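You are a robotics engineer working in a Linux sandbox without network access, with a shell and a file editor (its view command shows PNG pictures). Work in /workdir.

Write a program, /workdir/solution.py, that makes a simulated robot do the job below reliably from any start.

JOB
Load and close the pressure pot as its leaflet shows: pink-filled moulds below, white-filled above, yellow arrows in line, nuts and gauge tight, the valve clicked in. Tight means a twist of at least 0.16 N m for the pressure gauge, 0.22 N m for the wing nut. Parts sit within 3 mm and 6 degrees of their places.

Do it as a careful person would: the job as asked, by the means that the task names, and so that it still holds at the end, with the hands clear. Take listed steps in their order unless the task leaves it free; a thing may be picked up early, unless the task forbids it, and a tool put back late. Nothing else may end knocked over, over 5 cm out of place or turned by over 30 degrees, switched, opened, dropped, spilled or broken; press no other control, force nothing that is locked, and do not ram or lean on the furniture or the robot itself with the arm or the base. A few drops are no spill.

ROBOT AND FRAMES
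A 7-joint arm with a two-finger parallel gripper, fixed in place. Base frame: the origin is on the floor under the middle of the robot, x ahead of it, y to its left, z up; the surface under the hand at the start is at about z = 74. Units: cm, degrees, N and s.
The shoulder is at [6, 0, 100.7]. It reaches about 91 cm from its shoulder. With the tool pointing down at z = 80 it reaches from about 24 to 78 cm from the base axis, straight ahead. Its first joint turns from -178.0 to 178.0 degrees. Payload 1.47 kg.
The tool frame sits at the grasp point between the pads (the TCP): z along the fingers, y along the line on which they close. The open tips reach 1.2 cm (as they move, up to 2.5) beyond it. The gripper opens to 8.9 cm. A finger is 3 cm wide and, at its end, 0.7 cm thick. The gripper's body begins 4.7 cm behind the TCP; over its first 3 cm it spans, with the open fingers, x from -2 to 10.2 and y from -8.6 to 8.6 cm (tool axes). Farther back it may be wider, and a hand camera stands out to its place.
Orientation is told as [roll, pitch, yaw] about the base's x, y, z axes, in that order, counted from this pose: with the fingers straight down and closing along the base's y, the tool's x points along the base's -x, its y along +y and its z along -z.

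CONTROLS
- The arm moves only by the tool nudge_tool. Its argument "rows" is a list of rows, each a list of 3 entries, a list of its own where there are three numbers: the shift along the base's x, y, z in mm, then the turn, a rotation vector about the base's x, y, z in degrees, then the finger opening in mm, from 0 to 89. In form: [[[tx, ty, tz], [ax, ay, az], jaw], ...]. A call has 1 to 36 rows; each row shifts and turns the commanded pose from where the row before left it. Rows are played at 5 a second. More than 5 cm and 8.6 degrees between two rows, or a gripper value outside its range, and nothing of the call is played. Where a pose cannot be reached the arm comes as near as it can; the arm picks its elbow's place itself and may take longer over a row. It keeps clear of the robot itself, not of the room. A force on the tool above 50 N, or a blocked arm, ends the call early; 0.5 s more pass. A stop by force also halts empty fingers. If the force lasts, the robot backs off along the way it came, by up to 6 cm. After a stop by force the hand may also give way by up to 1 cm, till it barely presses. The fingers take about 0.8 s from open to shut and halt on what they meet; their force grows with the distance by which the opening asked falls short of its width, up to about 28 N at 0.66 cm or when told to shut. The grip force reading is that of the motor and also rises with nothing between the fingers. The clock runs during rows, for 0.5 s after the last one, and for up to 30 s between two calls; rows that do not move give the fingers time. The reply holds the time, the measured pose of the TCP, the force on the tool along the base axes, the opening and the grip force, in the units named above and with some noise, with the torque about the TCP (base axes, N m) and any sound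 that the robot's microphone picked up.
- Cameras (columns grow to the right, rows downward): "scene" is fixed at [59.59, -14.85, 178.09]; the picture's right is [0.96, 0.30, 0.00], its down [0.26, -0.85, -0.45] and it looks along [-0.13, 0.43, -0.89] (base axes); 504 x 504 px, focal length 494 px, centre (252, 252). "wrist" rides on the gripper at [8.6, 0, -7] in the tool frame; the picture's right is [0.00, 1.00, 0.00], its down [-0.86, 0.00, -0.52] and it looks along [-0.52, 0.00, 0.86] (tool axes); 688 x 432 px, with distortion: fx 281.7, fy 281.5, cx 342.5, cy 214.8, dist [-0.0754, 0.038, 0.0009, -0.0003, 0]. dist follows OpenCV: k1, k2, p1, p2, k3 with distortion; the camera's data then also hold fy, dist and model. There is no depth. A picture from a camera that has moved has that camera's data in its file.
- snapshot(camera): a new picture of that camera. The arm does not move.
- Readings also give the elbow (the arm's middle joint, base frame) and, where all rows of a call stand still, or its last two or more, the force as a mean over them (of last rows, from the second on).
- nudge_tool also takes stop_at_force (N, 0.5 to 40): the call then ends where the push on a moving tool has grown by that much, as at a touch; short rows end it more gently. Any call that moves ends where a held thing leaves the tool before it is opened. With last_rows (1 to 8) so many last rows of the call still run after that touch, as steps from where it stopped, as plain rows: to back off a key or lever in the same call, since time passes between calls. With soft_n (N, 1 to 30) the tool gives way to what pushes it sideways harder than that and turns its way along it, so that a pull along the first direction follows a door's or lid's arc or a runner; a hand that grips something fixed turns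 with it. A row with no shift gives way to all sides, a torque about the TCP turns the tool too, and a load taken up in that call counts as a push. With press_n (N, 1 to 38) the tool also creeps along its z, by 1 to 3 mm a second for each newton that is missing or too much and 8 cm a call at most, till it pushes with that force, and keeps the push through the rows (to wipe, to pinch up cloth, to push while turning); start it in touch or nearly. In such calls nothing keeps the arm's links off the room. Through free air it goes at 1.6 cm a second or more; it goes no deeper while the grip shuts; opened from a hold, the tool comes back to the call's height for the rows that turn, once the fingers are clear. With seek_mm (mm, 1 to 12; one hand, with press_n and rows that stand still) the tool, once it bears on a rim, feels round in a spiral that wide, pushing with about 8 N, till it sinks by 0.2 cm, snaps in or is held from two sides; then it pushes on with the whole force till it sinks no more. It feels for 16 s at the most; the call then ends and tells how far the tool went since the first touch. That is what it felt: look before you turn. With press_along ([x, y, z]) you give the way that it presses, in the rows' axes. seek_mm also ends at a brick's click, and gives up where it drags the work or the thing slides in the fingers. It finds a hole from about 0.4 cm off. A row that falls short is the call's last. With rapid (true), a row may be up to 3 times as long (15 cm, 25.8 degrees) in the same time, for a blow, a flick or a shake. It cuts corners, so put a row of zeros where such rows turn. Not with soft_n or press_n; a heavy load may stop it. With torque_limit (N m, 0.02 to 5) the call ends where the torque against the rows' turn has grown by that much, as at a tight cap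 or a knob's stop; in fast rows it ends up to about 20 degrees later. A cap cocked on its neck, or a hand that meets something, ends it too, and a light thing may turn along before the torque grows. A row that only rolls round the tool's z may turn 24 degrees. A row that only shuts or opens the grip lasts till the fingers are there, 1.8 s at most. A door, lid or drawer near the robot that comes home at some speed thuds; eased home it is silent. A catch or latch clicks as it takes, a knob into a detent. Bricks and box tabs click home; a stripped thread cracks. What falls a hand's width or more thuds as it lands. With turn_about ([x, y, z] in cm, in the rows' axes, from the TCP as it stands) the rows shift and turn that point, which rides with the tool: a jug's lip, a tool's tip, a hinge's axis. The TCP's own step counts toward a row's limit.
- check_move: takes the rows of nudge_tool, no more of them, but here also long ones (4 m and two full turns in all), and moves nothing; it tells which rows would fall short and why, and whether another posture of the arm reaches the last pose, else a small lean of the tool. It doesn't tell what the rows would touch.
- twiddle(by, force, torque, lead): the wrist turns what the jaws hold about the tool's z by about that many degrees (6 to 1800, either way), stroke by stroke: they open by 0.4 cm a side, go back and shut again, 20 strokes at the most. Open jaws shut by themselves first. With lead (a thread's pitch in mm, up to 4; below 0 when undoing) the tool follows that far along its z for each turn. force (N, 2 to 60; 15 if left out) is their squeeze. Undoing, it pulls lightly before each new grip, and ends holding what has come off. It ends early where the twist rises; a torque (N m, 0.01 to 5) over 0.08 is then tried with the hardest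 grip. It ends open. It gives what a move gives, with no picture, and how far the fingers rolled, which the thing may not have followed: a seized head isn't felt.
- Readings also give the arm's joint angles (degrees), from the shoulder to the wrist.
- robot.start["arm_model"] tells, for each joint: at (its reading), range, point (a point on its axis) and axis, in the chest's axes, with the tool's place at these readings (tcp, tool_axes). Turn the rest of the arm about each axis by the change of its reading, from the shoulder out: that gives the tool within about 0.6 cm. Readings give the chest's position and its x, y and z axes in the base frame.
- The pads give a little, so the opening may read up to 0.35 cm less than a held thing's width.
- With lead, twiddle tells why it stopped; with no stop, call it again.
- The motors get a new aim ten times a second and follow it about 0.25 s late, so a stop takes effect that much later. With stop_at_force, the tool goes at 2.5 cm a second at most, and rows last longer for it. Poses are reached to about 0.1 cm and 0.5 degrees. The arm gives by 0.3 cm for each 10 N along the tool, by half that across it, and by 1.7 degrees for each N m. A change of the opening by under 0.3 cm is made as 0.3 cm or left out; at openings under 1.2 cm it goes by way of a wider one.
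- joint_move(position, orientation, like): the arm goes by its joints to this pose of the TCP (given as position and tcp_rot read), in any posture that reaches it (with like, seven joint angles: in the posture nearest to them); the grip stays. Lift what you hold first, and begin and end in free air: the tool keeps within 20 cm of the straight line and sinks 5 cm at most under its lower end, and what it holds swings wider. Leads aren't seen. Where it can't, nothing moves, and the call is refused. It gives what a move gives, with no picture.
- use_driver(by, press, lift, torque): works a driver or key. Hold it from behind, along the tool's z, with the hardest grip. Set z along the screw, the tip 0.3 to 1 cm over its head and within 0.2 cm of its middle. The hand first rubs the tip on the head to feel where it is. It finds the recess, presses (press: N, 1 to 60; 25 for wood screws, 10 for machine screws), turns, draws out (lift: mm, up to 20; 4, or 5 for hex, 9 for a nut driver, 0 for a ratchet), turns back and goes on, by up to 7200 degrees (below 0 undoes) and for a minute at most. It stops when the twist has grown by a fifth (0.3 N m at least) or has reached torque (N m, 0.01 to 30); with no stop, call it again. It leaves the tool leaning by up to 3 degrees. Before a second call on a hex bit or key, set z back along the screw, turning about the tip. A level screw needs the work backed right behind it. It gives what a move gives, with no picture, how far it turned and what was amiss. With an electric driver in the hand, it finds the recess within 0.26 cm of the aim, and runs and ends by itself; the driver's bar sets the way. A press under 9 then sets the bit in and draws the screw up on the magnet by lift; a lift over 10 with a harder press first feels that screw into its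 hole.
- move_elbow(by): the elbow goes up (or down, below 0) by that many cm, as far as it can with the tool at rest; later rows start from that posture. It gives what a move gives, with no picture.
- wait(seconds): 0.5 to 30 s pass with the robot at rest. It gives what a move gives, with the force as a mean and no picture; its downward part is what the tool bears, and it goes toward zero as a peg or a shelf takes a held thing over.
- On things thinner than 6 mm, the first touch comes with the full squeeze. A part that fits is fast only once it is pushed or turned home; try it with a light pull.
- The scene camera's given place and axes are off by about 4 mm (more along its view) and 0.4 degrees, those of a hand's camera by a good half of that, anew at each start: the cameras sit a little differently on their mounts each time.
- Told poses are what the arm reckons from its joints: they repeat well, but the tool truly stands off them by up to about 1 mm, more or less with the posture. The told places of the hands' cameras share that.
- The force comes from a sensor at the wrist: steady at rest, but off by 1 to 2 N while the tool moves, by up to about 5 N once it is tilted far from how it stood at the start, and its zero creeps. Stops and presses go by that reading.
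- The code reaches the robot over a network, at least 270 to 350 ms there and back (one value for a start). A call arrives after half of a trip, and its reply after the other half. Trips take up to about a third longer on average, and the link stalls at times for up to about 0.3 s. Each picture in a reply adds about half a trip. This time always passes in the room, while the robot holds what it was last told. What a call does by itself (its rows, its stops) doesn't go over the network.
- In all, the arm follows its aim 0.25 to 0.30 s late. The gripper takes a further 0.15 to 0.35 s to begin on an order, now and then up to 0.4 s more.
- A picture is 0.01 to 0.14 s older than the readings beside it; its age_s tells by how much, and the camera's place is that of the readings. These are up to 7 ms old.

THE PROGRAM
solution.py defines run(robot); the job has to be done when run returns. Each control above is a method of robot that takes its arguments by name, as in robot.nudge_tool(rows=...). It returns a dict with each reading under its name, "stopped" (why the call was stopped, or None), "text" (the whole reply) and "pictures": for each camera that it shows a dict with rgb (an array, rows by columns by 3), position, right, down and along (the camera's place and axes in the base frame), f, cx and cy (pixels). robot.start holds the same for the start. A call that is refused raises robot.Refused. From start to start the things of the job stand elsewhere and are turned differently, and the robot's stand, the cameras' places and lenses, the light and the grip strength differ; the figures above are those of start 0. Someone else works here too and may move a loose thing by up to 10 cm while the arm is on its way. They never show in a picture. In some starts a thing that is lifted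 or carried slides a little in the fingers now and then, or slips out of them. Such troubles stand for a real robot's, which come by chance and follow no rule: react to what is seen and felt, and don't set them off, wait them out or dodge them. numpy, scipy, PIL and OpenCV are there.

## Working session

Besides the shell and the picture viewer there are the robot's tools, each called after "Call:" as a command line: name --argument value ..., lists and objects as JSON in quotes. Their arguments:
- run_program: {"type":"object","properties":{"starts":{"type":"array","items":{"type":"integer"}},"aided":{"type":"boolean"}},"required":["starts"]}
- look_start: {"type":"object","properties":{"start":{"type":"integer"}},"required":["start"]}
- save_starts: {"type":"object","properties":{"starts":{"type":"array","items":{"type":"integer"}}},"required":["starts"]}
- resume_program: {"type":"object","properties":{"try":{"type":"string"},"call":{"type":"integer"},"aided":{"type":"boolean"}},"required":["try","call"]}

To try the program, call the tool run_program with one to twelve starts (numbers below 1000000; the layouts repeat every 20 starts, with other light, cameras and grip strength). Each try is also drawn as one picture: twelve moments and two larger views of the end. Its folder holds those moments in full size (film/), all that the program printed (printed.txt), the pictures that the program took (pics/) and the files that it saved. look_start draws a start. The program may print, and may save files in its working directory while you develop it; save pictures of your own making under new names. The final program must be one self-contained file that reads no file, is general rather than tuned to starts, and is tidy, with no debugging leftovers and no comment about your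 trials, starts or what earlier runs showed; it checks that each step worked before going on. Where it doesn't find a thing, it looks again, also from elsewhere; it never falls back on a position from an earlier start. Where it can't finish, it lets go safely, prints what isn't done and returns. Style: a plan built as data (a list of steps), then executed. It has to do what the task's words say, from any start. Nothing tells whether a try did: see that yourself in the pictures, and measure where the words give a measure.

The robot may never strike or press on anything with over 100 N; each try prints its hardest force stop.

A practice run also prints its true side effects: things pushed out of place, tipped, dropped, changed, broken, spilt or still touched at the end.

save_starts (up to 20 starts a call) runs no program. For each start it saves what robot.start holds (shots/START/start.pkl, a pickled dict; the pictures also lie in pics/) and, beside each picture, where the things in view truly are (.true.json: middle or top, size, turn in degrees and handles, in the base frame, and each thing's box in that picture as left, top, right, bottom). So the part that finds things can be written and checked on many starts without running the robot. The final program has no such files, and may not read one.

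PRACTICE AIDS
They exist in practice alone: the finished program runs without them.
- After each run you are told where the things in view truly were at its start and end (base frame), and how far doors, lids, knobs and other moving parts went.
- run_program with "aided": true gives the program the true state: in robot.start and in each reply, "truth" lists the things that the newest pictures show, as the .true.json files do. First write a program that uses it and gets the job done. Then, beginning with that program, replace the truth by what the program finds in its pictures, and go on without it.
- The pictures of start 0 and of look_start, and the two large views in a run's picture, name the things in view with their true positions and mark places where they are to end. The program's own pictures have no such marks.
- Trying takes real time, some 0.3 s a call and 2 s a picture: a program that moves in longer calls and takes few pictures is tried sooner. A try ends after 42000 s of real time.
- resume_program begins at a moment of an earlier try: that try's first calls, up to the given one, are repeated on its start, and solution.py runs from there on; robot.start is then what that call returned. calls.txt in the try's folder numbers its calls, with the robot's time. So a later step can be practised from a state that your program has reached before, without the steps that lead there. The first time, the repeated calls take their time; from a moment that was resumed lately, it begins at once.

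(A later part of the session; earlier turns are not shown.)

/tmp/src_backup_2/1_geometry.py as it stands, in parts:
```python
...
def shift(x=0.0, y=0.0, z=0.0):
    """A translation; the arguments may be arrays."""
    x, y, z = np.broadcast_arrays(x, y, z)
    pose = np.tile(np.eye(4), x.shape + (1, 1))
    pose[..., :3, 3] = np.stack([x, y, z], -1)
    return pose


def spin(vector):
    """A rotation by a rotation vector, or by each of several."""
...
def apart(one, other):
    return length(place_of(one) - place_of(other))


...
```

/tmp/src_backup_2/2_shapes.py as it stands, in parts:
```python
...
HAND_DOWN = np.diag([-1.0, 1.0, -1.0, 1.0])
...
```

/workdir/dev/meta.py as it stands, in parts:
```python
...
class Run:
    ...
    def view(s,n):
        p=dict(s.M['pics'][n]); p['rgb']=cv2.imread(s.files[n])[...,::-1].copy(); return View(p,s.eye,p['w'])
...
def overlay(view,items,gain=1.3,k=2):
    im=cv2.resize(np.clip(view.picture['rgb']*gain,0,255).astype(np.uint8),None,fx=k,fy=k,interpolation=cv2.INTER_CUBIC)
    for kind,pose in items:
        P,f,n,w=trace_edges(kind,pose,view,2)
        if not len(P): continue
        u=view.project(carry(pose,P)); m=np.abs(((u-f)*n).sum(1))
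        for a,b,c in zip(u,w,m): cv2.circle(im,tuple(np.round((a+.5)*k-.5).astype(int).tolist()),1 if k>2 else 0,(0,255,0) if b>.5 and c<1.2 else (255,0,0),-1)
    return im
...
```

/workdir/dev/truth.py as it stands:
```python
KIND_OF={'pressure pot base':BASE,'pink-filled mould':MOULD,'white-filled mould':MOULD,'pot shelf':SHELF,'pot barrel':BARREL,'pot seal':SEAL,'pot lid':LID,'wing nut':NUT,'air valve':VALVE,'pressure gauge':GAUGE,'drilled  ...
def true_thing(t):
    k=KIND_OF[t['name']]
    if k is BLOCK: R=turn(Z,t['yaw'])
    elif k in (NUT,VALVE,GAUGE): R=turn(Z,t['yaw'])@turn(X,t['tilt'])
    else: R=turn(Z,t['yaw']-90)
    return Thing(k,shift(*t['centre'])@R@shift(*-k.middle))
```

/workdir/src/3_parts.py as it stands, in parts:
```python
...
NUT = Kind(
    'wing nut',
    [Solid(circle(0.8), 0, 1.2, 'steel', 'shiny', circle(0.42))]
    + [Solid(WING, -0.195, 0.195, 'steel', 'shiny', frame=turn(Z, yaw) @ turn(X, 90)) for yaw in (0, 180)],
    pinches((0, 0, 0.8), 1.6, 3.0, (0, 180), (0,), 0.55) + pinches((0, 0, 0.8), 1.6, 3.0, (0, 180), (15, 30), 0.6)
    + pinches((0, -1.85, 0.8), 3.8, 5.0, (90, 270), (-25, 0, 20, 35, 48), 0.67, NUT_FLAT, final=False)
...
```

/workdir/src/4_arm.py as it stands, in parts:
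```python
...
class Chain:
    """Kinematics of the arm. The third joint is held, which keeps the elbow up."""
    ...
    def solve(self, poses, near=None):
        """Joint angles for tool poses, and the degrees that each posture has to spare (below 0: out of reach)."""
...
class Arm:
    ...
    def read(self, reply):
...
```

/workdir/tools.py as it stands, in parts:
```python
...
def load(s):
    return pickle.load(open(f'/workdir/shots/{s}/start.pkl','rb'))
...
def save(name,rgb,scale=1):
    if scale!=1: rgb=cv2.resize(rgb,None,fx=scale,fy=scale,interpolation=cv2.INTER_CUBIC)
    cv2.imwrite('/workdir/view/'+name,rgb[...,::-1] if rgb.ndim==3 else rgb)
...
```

```bash
cd /workdir && cat > /tmp/q.py <<'E'
exec(open('/workdir/dev/meta.py').read())
r=Run('028_start260'); C=r.M['calls']
for n in (430,431,436,438,439,441,442,443,449):
    name,k,o=C[n]; print(n,name,o['position'],o['tcp_rot'],o['joint angles'],o['elbow'])
print(C[441][1]); print(C[442][1]); print(C[442][2]['text'][:900])
ch=Chain(r.M['states'][12]['start']); print(ch.limits.round(0).tolist())
E
dev/v < /tmp/q.py
```

```text
430 joint_move [45.78, 58.44, 89.96] [0.6, 0.1, 29.8] [53.6, 61.0, 6.2, 34.9, -4.9, 84.1, -152.8] [22.29, 22.99, 110.31]
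431 nudge_tool [45.77, 58.42, 88.5] [0.6, 0.1, 29.8] [55.0, 59.8, 1.6, 39.3, -0.9, 80.7, -153.9] [21.9, 23.01, 110.89]
436 nudge_tool [45.91, 58.44, 87.14] [0.8, 0.0, 29.8] [54.5, 59.6, 2.5, 42.0, -1.5, 78.1, -153.8] [22.03, 22.91, 110.99]
438 nudge_tool [45.89, 58.41, 90.12] [0.8, 0.0, 29.8] [54.5, 60.6, 2.8, 35.3, -1.7, 83.8, -153.8] [22.12, 23.0, 110.51]
439 nudge_tool [44.17, 55.98, 91.98] [0.8, 0.0, 29.8] [53.6, 46.6, 3.4, 56.9, -1.8, 76.1, -153.4] [20.5, 20.21, 117.0]
441 joint_move [44.06, 55.99, 91.98] [-0.1, 0.2, -149.6] [56.7, 46.6, -1.6, 56.8, 1.3, 76.4, 24.9] [19.8, 20.69, 117.0]
442 nudge_tool [44.9, 54.3, 89.05] [0.8, -4.0, -152.2] [68.9, 53.2, -30.2, 54.3, 24.7, 81.7, 16.2] [17.9, 23.52, 114.61]
443 nudge_tool [44.9, 54.23, 91.95] [0.8, -3.9, -152.1] [67.6, 52.7, -29.8, 50.0, 23.9, 86.0, 17.0] [18.42, 23.1, 114.79]
449 joint_move [45.77, 58.55, 89.97] [0.2, 0.1, -149.5] [56.8, 62.9, -3.2, 31.3, 2.6, 85.9, 24.6] [21.79, 23.68, 109.42]
{'position': [44.079799740840464, 56.043216797477584, 91.9999975303273], 'orientation': [-1.670052344029913e-05, 3.510200487802346e-05, -149.62626060695538], 'like': [55.82095035487047, 47.11889863718206, 0.0, 55.80976537708361, 0.002316185677593026, 77.07603984546923, 25.44651387465042]}
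{'rows': [[[8.4276, 12.4088, 0.0], [-3e-05, 2e-05, 0.0], 50.0], [[8.4275, 12.4088, 0.0], [0.0, 0.0, -0.0], 50.0], [[0.0, 0.0, -10.1182], [0.0, 0.0, -0.0], 50.0], [[0.0, 0.0, -10.1182], [0.0, 0.0, -0.0], 50.0]], 'stop_at_force': 12}
t: 941.2
position: [44.9, 54.3, 89.05]
tcp_rot: [0.8, -4.0, -152.2]
ft_force: [-0.6, 0.1, 1.6]
ft_torque: [0.05, -0.08, -0.02]
grip_width: 5.0
gripper_force: 0.2
joint angles: [68.9, 53.2, -30.2, 54.3, 24.7, 81.7, 16.2]
elbow: [17.9, 23.52, 114.61]
joints allow a turn about the tool's z of: [170.0, -200.0]
chest position: [0.01, -0.01, 100.7]
chest axes: [[1.0, 0.0, 0.0], [0.0, 1.0, 0.0], [0.0, 0.0, 1.0]]
stops so far: 1, the hardest at 64 N
stopped in row 1: the force on the tool passed its limit at 64 N (the readings are from after the stop); the commanded pose is now the measured one
[[-175.0, 175.0], [-116.0, 118.0], [-175.0, 175.0], [23.0, 181.0], [-175.0, 175.0], [-95.0, 178.0], [-175.0, 175.0]]
```

```bash
cd /workdir && cat > /tmp/q.py <<'E'
exec(open('/workdir/dev/meta.py').read())
def P(o):
    t=shift(*o['position']); t[:3,:3]=Rotation.from_euler('xyz',o['tcp_rot'],degrees=True).as_matrix()@HAND_DOWN[:3,:3]; return t
tot=0; low=[]
for d in sorted(glob.glob('/workdir/runs/02[2378]*')):
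    try: M=pickle.load(open(d+'/meta.pkl','rb')); ch=Chain(list(M['states'].values())[0]['start'])
    except Exception: continue
    C=M['calls']; ks=sorted(C)
    for a,b in zip(ks,ks[1:]):
        name,k,o=C[b]
        if name!='nudge_tool': continue
        tot+=1
        j0=np.array(C[a][2]['joint angles']); j1=np.array(o['joint angles'])
        big=abs(j1[2]-j0[2])>9
        if big or (min(j0[3],j1[3])<42 and np.abs(np.array([r[0] for r in k['rows']])).sum()>5):
            p=P(C[a][2]); poses=[]
            for s,t,_ in k['rows']:
                q=spin(t)@p; q[:3,3]=p[:3,3]+np.array(s)/10; p=q; poses.append(p)
            J,sp=ch.solve(np.array(poses),j0)
            if big or sp.min()<3: print(d[-12:],b,'rows',len(poses),np.sum([r[0] for r in k['rows']],0).round(0),'j3 %.0f>%.0f j4 %.0f>%.0f j5 %.0f j6 %.0f j7 %.0f'%(j0[2],j1[2],j0[3],j1[3],j0[4],j0[5],j0[6]),'spare %.0f'%sp.min(),'miss %.1f'%apart(p,P(o)),(o['stopped'] or '')[17:40])
print(tot)
E
dev/v < /tmp/q.py > /tmp/o.txt; wc -l /tmp/o.txt; head -60 /tmp/o.txt
```

```text
1924 /tmp/o.txt
s/022_start0 302 rows 3 [ 0.  0. 30.] j3 2>2 j4 34>19 j5 -2 j6 83 j7 -140 spare -1 miss 0.1 
s/022_start0 318 rows 10 [0. 0. 0.] j3 -12>18 j4 42>42 j5 11 j6 78 j7 102 spare -99 miss 0.1 
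s/022_start0 320 rows 10 [0. 0. 0.] j3 18>-11 j4 42>42 j5 -16 j6 79 j7 -98 spare -95 miss 0.1 
s/022_start0 322 rows 10 [0. 0. 0.] j3 -11>20 j4 42>42 j5 10 j6 78 j7 102 spare -99 miss 0.0 
s/022_start0 324 rows 10 [0. 0. 0.] j3 20>-9 j4 42>42 j5 -18 j6 79 j7 -97 spare -94 miss 0.1 
s/022_start0 326 rows 10 [0. 0. 0.] j3 -9>21 j4 42>42 j5 8 j6 78 j7 103 spare -100 miss 0.0 
s/022_start0 328 rows 10 [0. 0. 0.] j3 21>-8 j4 42>42 j5 -19 j6 79 j7 -97 spare -94 miss 0.1 
s/022_start0 330 rows 10 [0. 0. 0.] j3 -8>22 j4 42>42 j5 8 j6 78 j7 103 spare -100 miss 0.1 
s/022_start0 332 rows 10 [0. 0. 0.] j3 22>-8 j4 42>42 j5 -19 j6 79 j7 -97 spare -94 miss 0.0 
s/022_start0 334 rows 10 [0. 0. 0.] j3 -8>22 j4 42>42 j5 7 j6 78 j7 103 spare -100 miss 0.0 
s/022_start0 336 rows 10 [0. 0. 0.] j3 22>-8 j4 42>43 j5 -20 j6 79 j7 -97 spare -94 miss 0.1 
s/022_start0 338 rows 10 [0. 0. 0.] j3 -8>22 j4 43>42 j5 7 j6 78 j7 103 spare -100 miss 0.0 
s/022_start0 340 rows 10 [0. 0. 0.] j3 22>-7 j4 42>42 j5 -20 j6 79 j7 -97 spare -94 miss 0.0 
s/022_start0 342 rows 10 [0. 0. 0.] j3 -7>23 j4 42>42 j5 6 j6 78 j7 104 spare -100 miss 0.0 
s/022_start0 344 rows 10 [0. 0. 0.] j3 23>-7 j4 42>42 j5 -20 j6 79 j7 -97 spare -94 miss 0.1 
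s/022_start0 346 rows 10 [0. 0. 0.] j3 -7>23 j4 42>42 j5 6 j6 78 j7 103 spare -100 miss 0.1 
s/022_start0 348 rows 10 [0. 0. 0.] j3 23>-7 j4 42>41 j5 -20 j6 79 j7 -97 spare -94 miss 0.1 
s/022_start0 350 rows 10 [0. 0. 0.] j3 -7>23 j4 41>42 j5 6 j6 79 j7 104 spare -100 miss 0.1 
s/022_start0 352 rows 10 [0. 0. 0.] j3 23>-7 j4 42>42 j5 -20 j6 80 j7 -97 spare -94 miss 0.1 
s/022_start0 354 rows 10 [0. 0. 0.] j3 -7>23 j4 42>42 j5 6 j6 78 j7 104 spare -101 miss 0.0 
s/022_start0 356 rows 10 [0. 0. 0.] j3 23>-7 j4 42>42 j5 -20 j6 79 j7 -97 spare -94 miss 0.1 
s/022_start0 358 rows 10 [0. 0. 0.] j3 -7>23 j4 42>42 j5 6 j6 78 j7 104 spare -101 miss 0.1 
s/022_start0 360 rows 5 [0. 0. 0.] j3 23>10 j4 42>42 j5 -20 j6 79 j7 -97 spare 18 miss 0.1 
s/022_start0 446 rows 10 [0. 0. 0.] j3 2>-33 j4 98>97 j5 -1 j6 56 j7 -94 spare -93 miss 0.1 
s/022_start0 448 rows 10 [0. 0. 0.] j3 -33>2 j4 97>98 j5 19 j6 58 j7 100 spare -97 miss 0.1 
s/022_start0 450 rows 10 [0. 0. 0.] j3 2>-34 j4 98>96 j5 -1 j6 56 j7 -96 spare -93 miss 0.1 
s/022_start0 452 rows 10 [0. 0. 0.] j3 -33>2 j4 96>98 j5 20 j6 58 j7 100 spare -97 miss 0.1 
s/022_start0 454 rows 10 [0. 0. 0.] j3 2>-33 j4 98>97 j5 -1 j6 55 j7 -96 spare -93 miss 0.1 
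s/022_start0 456 rows 10 [0. 0. 0.] j3 -33>2 j4 97>97 j5 20 j6 58 j7 100 spare -97 miss 0.1 
s/022_start0 458 rows 10 [0. 0. 0.] j3 2>-33 j4 97>97 j5 -1 j6 56 j7 -96 spare -93 miss 0.2 
s/022_start0 460 rows 10 [0. 0. 0.] j3 -33>3 j4 97>98 j5 19 j6 58 j7 100 spare -97 miss 0.0 
s/022_start0 462 rows 10 [0. 0. 0.] j3 3>-33 j4 98>97 j5 -2 j6 55 j7 -95 spare -92 miss 0.1 
s/022_start0 464 rows 10 [0. 0. 0.] j3 -32>3 j4 97>98 j5 19 j6 58 j7 100 spare -97 miss 0.0 
s/022_start0 466 rows 10 [0. 0. 0.] j3 3>-32 j4 98>97 j5 -2 j6 55 j7 -95 spare -92 miss 0.2 
s/022_start0 468 rows 10 [0. 0. 0.] j3 -32>3 j4 97>97 j5 19 j6 58 j7 100 spare -97 miss 0.1 
s/022_start0 470 rows 10 [0. 0. 0.] j3 3>-32 j4 97>97 j5 -2 j6 56 j7 -95 spare -93 miss 0.1 
s/022_start0 472 rows 10 [0. 0. 0.] j3 -32>3 j4 97>98 j5 19 j6 58 j7 100 spare -97 miss 0.1 
s/022_start0 474 rows 10 [0. 0. 0.] j3 3>-33 j4 98>97 j5 -2 j6 55 j7 -96 spare -92 miss 0.1 
s/022_start0 476 rows 10 [0. 0. 0.] j3 -32>2 j4 97>98 j5 19 j6 58 j7 100 spare -97 miss 0.1 
s/022_start0 478 rows 10 [0. 0. 0.] j3 2>-33 j4 98>97 j5 -2 j6 56 j7 -96 spare -93 miss 0.1 
s/022_start0 480 rows 10 [0. 0. 0.] j3 -33>3 j4 97>97 j5 19 j6 58 j7 100 spare -97 miss 0.1 
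s/022_start0 482 rows 10 [0. 0. 0.] j3 3>-32 j4 97>97 j5 -2 j6 56 j7 -96 spare -93 miss 0.1 
s/022_start0 484 rows 10 [0. 0. 0.] j3 -32>2 j4 97>98 j5 19 j6 57 j7 100 spare -97 miss 0.1 
s/022_start0 486 rows 7 [0. 0. 0.] j3 2>-19 j4 98>98 j5 -2 j6 55 j7 -96 spare 75 miss 0.1 
s/022_start0 571 rows 10 [0. 0. 0.] j3 2>-32 j4 94>94 j5 -1 j6 57 j7 -92 spare -77 miss 0.1 
s/022_start0 573 rows 10 [0. 0. 0.] j3 -32>6 j4 94>94 j5 20 j6 59 j7 95 spare -92 miss 0.0 
s/022_start0 575 rows 10 [0. 0. 0.] j3 6>-32 j4 94>93 j5 -4 j6 57 j7 -99 spare -96 miss 0.1 
s/022_start0 577 rows 10 [0. 0. 0.] j3 -32>4 j4 93>94 j5 20 j6 59 j7 94 spare -92 miss 0.2 
s/022_start0 579 rows 10 [0. 0. 0.] j3 4>-31 j4 94>94 j5 -2 j6 56 j7 -100 spare -97 miss 0.1 
s/022_start0 581 rows 10 [0. 0. 0.] j3 -31>6 j4 94>94 j5 19 j6 58 j7 96 spare -93 miss 0.0 
s/022_start0 583 rows 10 [0. 0. 0.] j3 6>-31 j4 94>94 j5 -3 j6 57 j7 -99 spare -96 miss 0.1 
s/022_start0 585 rows 10 [0. 0. 0.] j3 -31>6 j4 94>94 j5 19 j6 59 j7 96 spare -92 miss 0.1 
s/022_start0 587 rows 10 [0. 0. 0.] j3 6>-32 j4 94>94 j5 -3 j6 57 j7 -100 spare -96 miss 0.1 
s/022_start0 589 rows 10 [0. 0. 0.] j3 -32>5 j4 94>94 j5 20 j6 59 j7 95 spare -92 miss 0.0 
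s/022_start0 591 rows 10 [0. 0. 0.] j3 5>-31 j4 94>94 j5 -3 j6 57 j7 -100 spare -97 miss 0.1 
s/022_start0 593 rows 10 [0. 0. 0.] j3 -32>4 j4 94>94 j5 20 j6 59 j7 95 spare -92 miss 0.0 
s/022_start0 595 rows 10 [0. 0. 0.] j3 4>-31 j4 94>94 j5 -3 j6 57 j7 -100 spare -97 miss 0.1 
s/022_start0 597 rows 10 [0. 0. 0.] j3 -31>6 j4 94>94 j5 19 j6 58 j7 95 spare -92 miss 0.1 
s/022_start0 599 rows 10 [0. 0. 0.] j3 6>-32 j4 94>94 j5 -4 j6 56 j7 -99 spare -96 miss 0.1 
s/022_start0 601 rows 10 [0. 0. 0.] j3 -32>4 j4 94>94 j5 20 j6 59 j7 95 spare -92 miss 0.0 
```

```bash
cd /workdir && grep -v "\[ *-\?[0-3]\. \+-\?[0-3]\. \+-\?[0-3]\.\]" /tmp/o.txt > /tmp/o2.txt; wc -l < /tmp/o2.txt; awk '{for(i=1;i<=NF;i++){if($i=="spare")s=$(i+1); if($i=="miss")m=$(i+1)}; if(s<3||m>0.5)print}' /tmp/o2.txt | cut -c5-125 | head -50
```

```text
64
2_start0 302 rows 3 [ 0.  0. 30.] j3 2>2 j4 34>19 j5 -2 j6 83 j7 -140 spare -1 miss 0.1 
2_start0 748 rows 4 [ 17.  25. -21.] j3 1>0 j4 56>12 j5 -1 j6 77 j7 -41 spare -1 miss 0.1 
2_start0 803 rows 4 [ 17.  25. -21.] j3 3>2 j4 57>35 j5 -3 j6 77 j7 -41 spare -1 miss 0.1 
2_start0 897 rows 4 [ 17.  25. -21.] j3 1>2 j4 57>35 j5 -1 j6 76 j7 -74 spare -1 miss 0.1 
_start13 809 rows 3 [ 23.  19. -20.] j3 4>4 j4 57>37 j5 -2 j6 73 j7 -82 spare -1 miss 0.1 
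_start13 881 rows 3 [ 23.  19. -20.] j3 2>2 j4 57>37 j5 -1 j6 73 j7 -82 spare -1 miss 0.1 
_start13 981 rows 4 [-23. -19.  20.] j3 -4>-3 j4 36>58 j5 3 j6 80 j7 16 spare -1 miss 0.1 
_start13 1050 rows 3 [ 23.  19. -20.] j3 1>1 j4 57>35 j5 -1 j6 73 j7 -4 spare -1 miss 0.1 
_start13 1062 rows 4 [-23. -19.  20.] j3 -2>-1 j4 36>57 j5 2 j6 80 j7 18 spare -1 miss 0.1 
_start15 367 rows 5 [ 0.  0. 78.] j3 5>-8 j4 144>143 j5 11 j6 -9 j7 -10 spare -1 miss 0.1 
2_start3 388 rows 5 [  0.   0. -78.] j3 8>-2 j4 148>149 j5 3 j6 5 j7 -2 spare -1 miss 0.1 
2_start4 620 rows 3 [  0.   0. -35.] j3 -6>4 j4 149>149 j5 4 j6 -2 j7 -3 spare -1 miss 0.1 
start111 590 rows 3 [ -0.   0. -38.] j3 7>-4 j4 149>150 j5 -6 j6 -3 j7 5 spare -1 miss 0.1 
start132 591 rows 3 [  0.  -0. -38.] j3 8>-4 j4 150>150 j5 -5 j6 -3 j7 4 spare -1 miss 0.1 
start176 453 rows 3 [-16. -25.  19.] j3 -1>-1 j4 31>55 j5 0 j6 86 j7 124 spare -1 miss 0.1 
start176 456 rows 4 [ 16.  25. -20.] j3 1>-17 j4 56>32 j5 -1 j6 77 j7 -55 spare -1 miss 0.0 
_start48 939 rows 4 [ 0.  0. 32.] j3 -11>-11 j4 37>20 j5 10 j6 81 j7 20 spare -1 miss 0.1 
start260 439 rows 3 [-17. -25.  18.] j3 3>3 j4 35>57 j5 -2 j6 84 j7 -154 spare -1 miss 0.1 
start260 442 rows 4 [ 17.  25. -20.] j3 -2>-30 j4 57>54 j5 1 j6 76 j7 25 spare -1 miss 4.4  the force on the tool 
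start323 831 rows 3 [  0.  -0. -38.] j3 5>-6 j4 150>150 j5 -5 j6 -3 j7 4 spare -1 miss 0.1 
start345 302 rows 4 [ 0.  0. 30.] j3 5>6 j4 40>23 j5 10 j6 84 j7 -63 spare -1 miss 0.9 
3
```

```bash
cd /workdir && awk '/c1171 /{p=1} /c1190 /{p=0} p' runs/028_start281/log.txt | grep -v "joint\|^ > " | sed -E "s/([ (-])0\./\1./g" | cut -c1-150 | awk '!/search_round wing/ || $(NF-12) ~ /s0.[4-9]/ || /s0\.[4-9]/' | head -30; cat > /tmp/q.py <<'E'
exec(open('/workdir/dev/meta.py').read())
r=Run('028_start281'); rd=r.M['rounds'][-1]; print(rd['pics'],rd['middle'],rd['found'])
for n in rd['pics']: print([(t['centre'],t['tilt'],t['yaw']) for t in r.M['pics'][n]['truth'] if t['name']=='wing nut'])
ims=[overlay(r.view(n),[(NUT,rd['pose'])],k=1) for n in rd['pics'][:2]]
T.save('a.png',np.hstack(ims))
E
dev/v < /tmp/q.py
```

```text
   c1171 2425s nudge 4r (.0 .0 55.2) 0° j0  > (63.26 -13.84 83.81) F(.0 -.1 .0) Tz0.00 w0.00 stopped in row 4: the held thing left the tool; the comma
!! TROUBLE stopped in row 4: the held thing left the tool; the commanded pose is now the measured one
!! TROUBLE the wing nut slipped out
   c1172 2427s nudge 4r (.0 .0 30.0) 0° j0  > (63.28 -13.86 86.82) F(.1 .3 .0) Tz0.01 w0.00  
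   c1173 2429s nudge 1r (.0 .0 .0) 0° j89  > (63.29 -13.86 86.78) F(.0 .3 -.1) Tz0.01 w8.88  
  fit#283 track_pot lid [1175, 1177] s0.95 n716 d(.00 -.00 .00) (.0 .0 -.0) err(.08 -.05 .02 .48)
  fit#286 search_round wing nut [1179, 1181, 1183] s0.44 n696 d(.03 -.16 .00) (-.3 -.6 -5.7) err(-.06 .07 .10 1.13)
  fit#288 search_round wing nut [1179, 1181, 1183] s0.71 n685 d(-.02 -.21 .00) (.0 .0 -7.0) err(.02 -.05 .00 -.18)
  fit#291 search_round wing nut [1179, 1181, 1183] s0.51 n670 d(-.26 .23 -.19) (-6.7 -14.0 4.2) err(-5.10 -10.61 2.66 -22.22)
  fit#292 search_round wing nut [1179, 1181, 1183] s0.48 n676 d(-.06 -.08 -.32) (-15.9 -30.2 -1.9) err(-5.23 -10.73 2.66 -2.83)
  fit#293 search_round wing nut [1179, 1181, 1183] s0.48 n676 d(-.06 -.14 -.38) (-15.9 -28.8 -4.8) err(-5.23 -10.73 2.67 -3.76)
  fit#294 search_round wing nut [1179, 1181, 1183] s0.41 n663 d(-.07 -.07 -.26) (-17.9 -32.1 -5.4) err(-5.21 -10.76 2.70 -2.40)
  fit#295 search_round wing nut [1179, 1181, 1183] s0.40 n662 d(-.00 .08 .00) (-15.5 -25.7 -1.6) err(-5.21 -10.76 2.73 -3.74)
  fit#296 search_round wing nut [1179, 1181, 1183] s0.48 n673 d(.03 -.04 -.22) (-14.9 -21.8 -3.8) err(-5.20 -10.69 2.67 -8.78)
  fit#297 search_round wing nut [1179, 1181, 1183] s0.42 n661 d(-.08 .18 .11) (-17.8 -29.8 -2.1) err(-5.21 -10.76 2.71 -3.47)
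  fit#298 search_round wing nut [1179, 1181, 1183] s0.49 n676 d(-.00 .08 -.16) (-14.5 -28.3 -1.7) err(-5.23 -10.74 2.66 -2.55)
  fit#299 search_round wing nut [1179, 1181, 1183] s0.48 n673 d(.02 -.00 -.21) (-18.0 -25.6 -3.0) err(-5.20 -10.69 2.66 -8.25)
  fit#300 search_round wing nut [1179, 1181, 1183] s0.47 n678 d(-.05 .21 .23) (-3.6 -11.5 4.5) err(-5.28 -10.76 2.95 1.90)
  fit#301 search_round wing nut [1179, 1181, 1183] s0.45 n659 d(-.06 .36 .31) (-10.5 -14.3 -6.1) err(-5.14 -10.69 2.82 -12.55)
  fit#302 search_round wing nut [1179, 1181, 1183] s0.46 n677 d(-.06 .30 .38) (-4.6 -9.4 7.3) err(-5.27 -10.76 2.97 1.19)
 = search_round True (68.60 -23.01 77.46) tilt69 fallen1 true (73.7 -12.4 74.8) yaw-123 tilt90
 = locate (68.60 -23.01 77.46) pink0.00 err(-5.10 -10.61 2.66 -22.22)
 = relocation cost6.4 w0.0 final0 tilt 0>0
 = next_carry cost6.4 w0.0 final0 tilt 0>0
   c1185 2457s nudge 1r (.0 .0 .0) 0° j48  > (68.58 -23.01 84.01) F(.2 .3 .2) Tz0.01 w4.80  
   c1186 2459s nudge 2r (.0 .0 -24.7) 0° j48 {'stop_at_force': 12} > (68.62 -23.06 81.52) F(.2 .1 .3) Tz0.02 w4.80  
  fit#303 pick wing nut [1187] s0.36 n225 d(-.09 -.04 .00) (.0 -.0 4.1) err(-5.19 -10.65 2.66 -18.09)
   c1188 2460s nudge 1r (-.2 .5 -6.9) 0° j48  > (68.53 -23.00 80.89) F(.0 .1 .2) Tz0.01 w4.80  
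   c1189 2465s nudge 17r (.7 -.1 -25.3) 0° j48 {'stop_at_force': 3} > (68.58 -22.96 78.28) F(-.1 -.1 .1) Tz0.01 w4.80  
[1179, 1181, 1183] [ 63.99478521 -14.03413863  74.8       ] True
[([41.3, -18.5, 74.8], 90, -178.0), ([43.9, 47.9, 74.8], 90, 141.0), ([59.7, -14.2, 74.7], 121, -122.0), ([73.7, -12.4, 74.8], 90, -123.0)]
[([41.3, -18.5, 74.8], 90, -178.0), ([43.9, 47.9, 74.8], 90, 141.0), ([59.7, -14.2, 74.7], 121, -122.0), ([73.7, -12.4, 74.8], 90, -123.0)]
[([41.3, -18.5, 74.8], 90, -178.0), ([43.9, 47.9, 74.8], 90, 141.0), ([59.7, -14.2, 74.7], 121, -122.0), ([73.7, -12.4, 74.8], 90, -123.0)]
```

View /workdir/view/a.png

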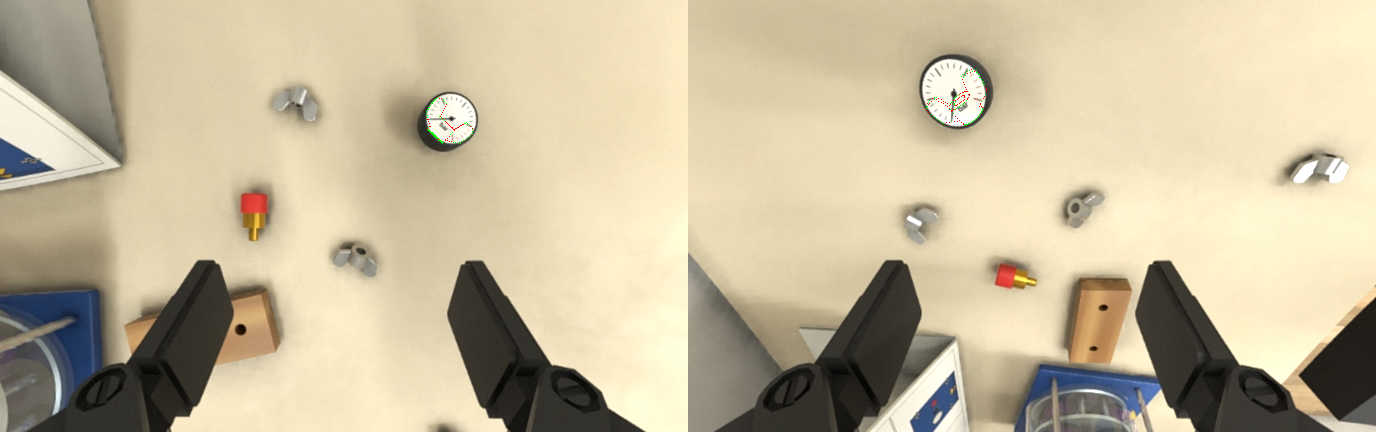

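```bash
cd /workdir && wc -l src/*.py && ls runs | tail -20 && cat dev/f.sh && cat dev/ed.py && cat dev/build.py
```

```text
   116 src/1_geometry.py
   140 src/2_shapes.py
   188 src/3_parts.py
   142 src/4_arm.py
   398 src/5_vision.py
   147 src/6_room.py
    97 src/7_planner.py
   224 src/8_scene.py
   171 src/9_hand.py
   158 src/a_fasten.py
   192 src/b_job.py
  1973 total
026_start28
026_start49
026_start70
026_start91
027_start111
027_start132
027_start154
027_start176
027_start197
027_start48
027_start69
027_start90
028_start238
028_start259
028_start260
028_start281
028_start302
028_start323
028_start345
028_start366
f () 
{ 
    awk -v a="c$2 " -v b="c$3 " 'index($0,a){p=1} index($0,b){p=0} p' runs/028_start$1/log.txt | grep -v "search_round wing\|search_round mo\|search_round bar\|^ > " | sed -E "s/'stop_at_force': /sf/; s/'torque_limit': /tl/; s/stopped in row ([0-9]+): the force on the tool changed.*/STOPF\1/; s/([ (-])0\./\1./g" | cut -c1-170
}
def sub(p,a,b,n=1):
    p='/workdir/src/'+p.replace('.py','')+'.py'; s=open(p).read(); assert a in s,(p,a); open(p,'w').write(s.replace(a,b) if n==0 else s.replace(a,b,n))
def between_(p,a,b,new):
    p='/workdir/src/'+p.replace('.py','')+'.py'; s=open(p).read(); i=s.index(a); j=s.index(b,i) if b else len(s); open(p,'w').write(s[:i]+new+s[j:])
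#!/usr/bin/env python3
"""build.py [final] [last=N] [from=RUN:STEP]"""
import sys,glob,pickle,json,numpy as np
a=dict(x.split('=') if '=' in x else (x,1) for x in sys.argv[1:])
s=''.join(open(f).read() for f in sorted(glob.glob('/workdir/src/*.py')))
if 'final' not in a:
    st=None; call=0
    if 'from' in a:
        r,i=a['from'].split(':'); d=glob.glob(f'/workdir/runs/{r}*')[0]; st=pickle.load(open(d+'/meta.pkl','rb'))['states'][int(i)]; call=st['call']; print('resume',d.split('/')[-1],'call',call)
        st=json.loads(json.dumps(st,default=lambda o:o.tolist()))
    s+='\n\nSTATE=%r\nCALL0=%d\nLAST=%s\n'%(st,call,a.get('last',99))+open('/workdir/dev/truth.py').read()+open('/workdir/dev/shim.py').read()
    if 'extra' in a: s+=open(a['extra']).read()
compile(s,'s','exec'); open('/workdir/solution.py','w').write(s)
```

```bash
cd /workdir && cat src/1_geometry.py src/2_shapes.py
```

```text
"""Load and close the pressure pot.

Poses are 4x4 matrices in the robot's base frame, in centimetres and degrees. Each part has one
shape description, from which the program finds it in pictures and keeps the hand clear of it.
The job itself is the list PLAN at the end of the file.
"""
from collections import namedtuple
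from copy import copy
from functools import lru_cache

import cv2
import numpy as np
from scipy.ndimage import binary_fill_holes, distance_transform_edt, map_coordinates
from scipy.spatial.transform import Rotation

TABLE = 74.0
X, Y, Z = np.eye(3)


class Trouble(Exception):
    """A step did not work as intended."""


# ---------------------------------------------------------------- geometry

def shift(x=0.0, y=0.0, z=0.0):
    """A translation; the arguments may be arrays."""
    x, y, z = np.broadcast_arrays(x, y, z)
    pose = np.tile(np.eye(4), x.shape + (1, 1))
    pose[..., :3, 3] = np.stack([x, y, z], -1)
    return pose


def spin(vector):
    """A rotation by a rotation vector, or by each of several."""
    vector = np.asarray(vector, float)
    pose = np.tile(np.eye(4), vector.shape[:-1] + (1, 1))
    turned = Rotation.from_rotvec(vector.reshape(-1, 3), degrees=True).as_matrix()
    pose[..., :3, :3] = turned.reshape(vector.shape[:-1] + (3, 3))
    return pose


def turn(axis, angle):
    return spin(np.multiply.outer(angle, axis))


def small_move(values):
    """The pose for three shifts and three turns."""
    return shift(*values[:3]) @ spin(values[3:])


def inverse(pose):
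    return np.linalg.inv(pose)


def place_of(pose):
    return pose[..., :3, 3]


def rotation_vector(pose):
    return Rotation.from_matrix(pose[..., :3, :3]).as_rotvec(degrees=True)


def carry(pose, points):
    """Points (n, 3) taken along by a pose, or by each of several."""
    return points @ np.swapaxes(pose[..., :3, :3], -1, -2) + pose[..., None, :3, 3]


def raised(pose, height):
    return shift(z=height) @ pose


def turned_in_place(pose, vector):
    """The pose turned about its own origin by a rotation vector in base axes."""
    result = spin(vector) @ pose
    result[..., :3, 3] = place_of(pose)
    return result


def between(start, end, count):
    """Evenly spaced poses from start (left out) to end."""
    share = np.arange(1, count + 1)[:, None] / count
    poses = spin(share * rotation_vector(end @ inverse(start))) @ start
    poses[:, :3, 3] = place_of(start) + share * (place_of(end) - place_of(start))
    return poses


def length(vector):
    return np.linalg.norm(vector, axis=-1)


def unit(vector):
    return vector / np.maximum(length(vector), 1e-9)[..., None]


def apart(one, other):
    return length(place_of(one) - place_of(other))


def angle_between(one, other):
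    return np.degrees(np.arccos(np.clip(np.sum(unit(one) * unit(other), -1), -1, 1)))


def heading(vector):
    return np.degrees(np.arctan2(vector[..., 1], vector[..., 0]))


def wrapped(angle, period=360):
    return (angle + period / 2) % period - period / 2


def grid(*axes):
    """All combinations of the given values, one flat array for each axis."""
    return [values.ravel() for values in np.meshgrid(*axes, indexing='ij')]


# ---------------------------------------------------------------- shapes

def circle(radius, x=0.0, y=0.0):
    angles = np.linspace(0, 2 * np.pi, 24 if radius < 1.5 else 72, endpoint=False)
    return np.c_[x + radius * np.cos(angles), y + radius * np.sin(angles)]


def oval(half_x, half_y, x=0.0, power=3.25):
    rays = circle(2.0) * np.sqrt([half_x, half_y])
    size = np.sum(np.abs(rays / [half_x, half_y]) ** power, 1) ** (1 / power)
    return rays / size[:, None] + [x, 0]


def egg(half_x, half_y, x, y):
    cosine, sine = circle(1.0).T
    return np.c_[x + half_x * cosine, y + half_y * sine * (1 - 0.22 * cosine)]


def rectangle(x0, x1, half_y):
    return np.array([[x0, -half_y], [x1, -half_y], [x1, half_y], [x0, half_y]], float)


def arrow(tail, point):
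    return np.array([[tail, -2.25], [point, 0], [tail, 2.25]])


def along_outline(outline, spacing):
    """Points along a closed outline, and the index of the side that each lies on."""
    sides = np.roll(outline, -1, 0) - outline
    counts = np.ceil(length(sides) / spacing).astype(int)
    side = np.repeat(np.arange(len(outline)), counts)
    share = np.concatenate([(np.arange(n) + 0.5) / n for n in counts])
    return outline[side] + share[:, None] * sides[side], side


def outward_normals(outline):
    sides = np.roll(outline, -1, 0) - outline
    return unit(np.c_[sides[:, 1], -sides[:, 0]])


def inside(outline, points):
    """Which points lie in a convex, anticlockwise outline."""
    normals = outward_normals(outline)
    return np.all(points @ normals.T <= np.sum(outline * normals, 1) + 1e-6, 1)


class Solid:
    """A prism from z0 to z1, perhaps with a hole through it.

    `edge` names the picture channel in which it is brighter than its surroundings;
    `flat` says that only its top face shows so.
    """

    def __init__(self, outline, z0, z1, colour=None, edge=None, hole=None, flat=False, frame=np.eye(4)):
        self.outline, self.hole, self.frame = np.array(outline, float), hole, frame
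        self.z0, self.z1, self.colour, self.edge, self.flat = z0, z1, colour, edge, flat or z1 - z0 < 0.05
        self.ring = hole is not None and np.ptp(hole[:, 0]) > 3

    def covers(self, points):
        covered = inside(self.outline, points)
        return covered if self.hole is None else covered & ~inside(self.hole, points)

    def blocks(self, points, camera):
        """Which of the points the solid hides from the camera, if its hole is left aside."""
        points, camera = carry(inverse(self.frame), points), carry(inverse(self.frame), camera[None])
        sides = outward_normals(self.outline)
        normals = np.vstack([np.c_[sides, np.zeros(len(sides))], Z, -Z])
        room = np.r_[np.sum(self.outline * sides, 1), self.z1, -self.z0] - 0.03 - points @ normals.T
        slope = (camera - points) @ normals.T
        meeting = room / np.where(np.abs(slope) < 1e-9, 1e-9, slope)
        return np.where(slope < 0, meeting, 0).max(1, initial=0) < np.where(slope >= 0, meeting, 1).min(1)

    def convex_pieces(self):
        """The corners of convex pieces that make up the solid."""
        flats = [self.outline]
        if self.ring:
            flats = [np.vstack([np.roll(line, -first, 0)[:4] for line in (self.outline, self.hole)])
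                     for first in range(0, len(self.hole), 3)]
        return [carry(self.frame, np.vstack([np.c_[flat, np.full(len(flat), z)] for z in (self.z0, self.z1)])) for flat in flats]

    def skin(self, spacing):
        """Points all over the surface."""
        low, high = self.outline.min(0), self.outline.max(0)
        face = np.c_[tuple(grid(*[np.arange(a + spacing / 2, b, spacing) for a, b in zip(low, high)]))]
        face = face[self.covers(face)]
        rim = [along_outline(line, spacing)[0] for line in (self.outline, self.hole) if line is not None]
        rim = np.vstack(rim + [self.outline])
        if len(self.outline) > 12:
            rim = rim[np.unique(np.round(rim / spacing * 1.5), axis=0, return_index=True)[1]]
        levels = np.linspace(self.z0, self.z1, int((self.z1 - self.z0) / spacing) + 2)
        layers = [(face, self.z0), (face, self.z1)] + [(rim, z) for z in levels]
        return carry(self.frame, np.vstack([np.c_[flat, np.full(len(flat), z)] for flat, z in layers]))


def skin_of(solids, spacing):
    return np.vstack([solid.skin(spacing) for solid in solids])


# ---------------------------------------------------------------- the hand

HAND_DOWN = np.diag([-1.0, 1.0, -1.0, 1.0])
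CAMERA = shift(8.6, 0, -7) @ turn(Y, -31.1) @ turn(Z, 90)
PAD_HALF = 1.55
WIDE_OPEN = 8.9


def tip_reach(opening):
    """How far the fingertips stand beyond the TCP; they swing on an arc."""
    return np.sqrt(5.5 ** 2 - (opening / 2 - 0.9) ** 2) - 3.0


def slab(profile, half_x, side=1):
    """A piece of the hand, from its (y, z) profile and half thickness."""
    points = np.array(profile, float) * [side, 1]
    return Solid(cv2.convexHull(points.astype(np.float32))[:, 0], -half_x, half_x, frame=spin(unit(X + Y + Z) * 120))


def finger_solids(opening):
    y, z = opening / 2, tip_reach(opening)
    pieces = [([(y, z), (y + 0.7, z), (y + 0.7, z - 4.1), (y, z - 4.1)], PAD_HALF),
              ([(y + 0.7, z - 1.0), (y + 1.25, z - 1.1), (y + 1.4, z - 4.6), (y + 0.3, z - 4.6)], 0.95),
              ([(y + 1.3, z - 3.2), (y + 3.3, z - 5.5), (5.3 + 0.84 * y, -4.7 - 0.5 * y), (5.3 + 0.84 * y, -9.6),
                (1.5, -7.6), (y + 0.3, z - 4.6)], 1.5)]
    return [slab(profile, half, side) for profile, half in pieces for side in (1, -1)]


BODY = [Solid(oval(2.6, 5.0), -7.0, -4.6), Solid(oval(3.4, 5.2), -11.0, -7.0), Solid(circle(4.3), -21.0, -11.0),
        Solid(rectangle(-5.5, -2.5, 1.8), -12.0, -8.0), Solid(rectangle(3.0, 9.5, 1.5), -12.5, -9.5),
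        Solid(rectangle(-1.4, 1.4, 1.3), -2.8, 0.2, frame=CAMERA)]


@lru_cache(None)
def hand_skin(opening):
    """Points all over the hand, closest on the fingertips."""
    fingers = finger_solids(opening)
    points = skin_of(fingers[4:] + BODY, 0.8)
    points = points[np.unique(np.round(points / 0.9), axis=0, return_index=True)[1]]
    return np.vstack([skin_of(fingers[:4], 0.6), points])
```

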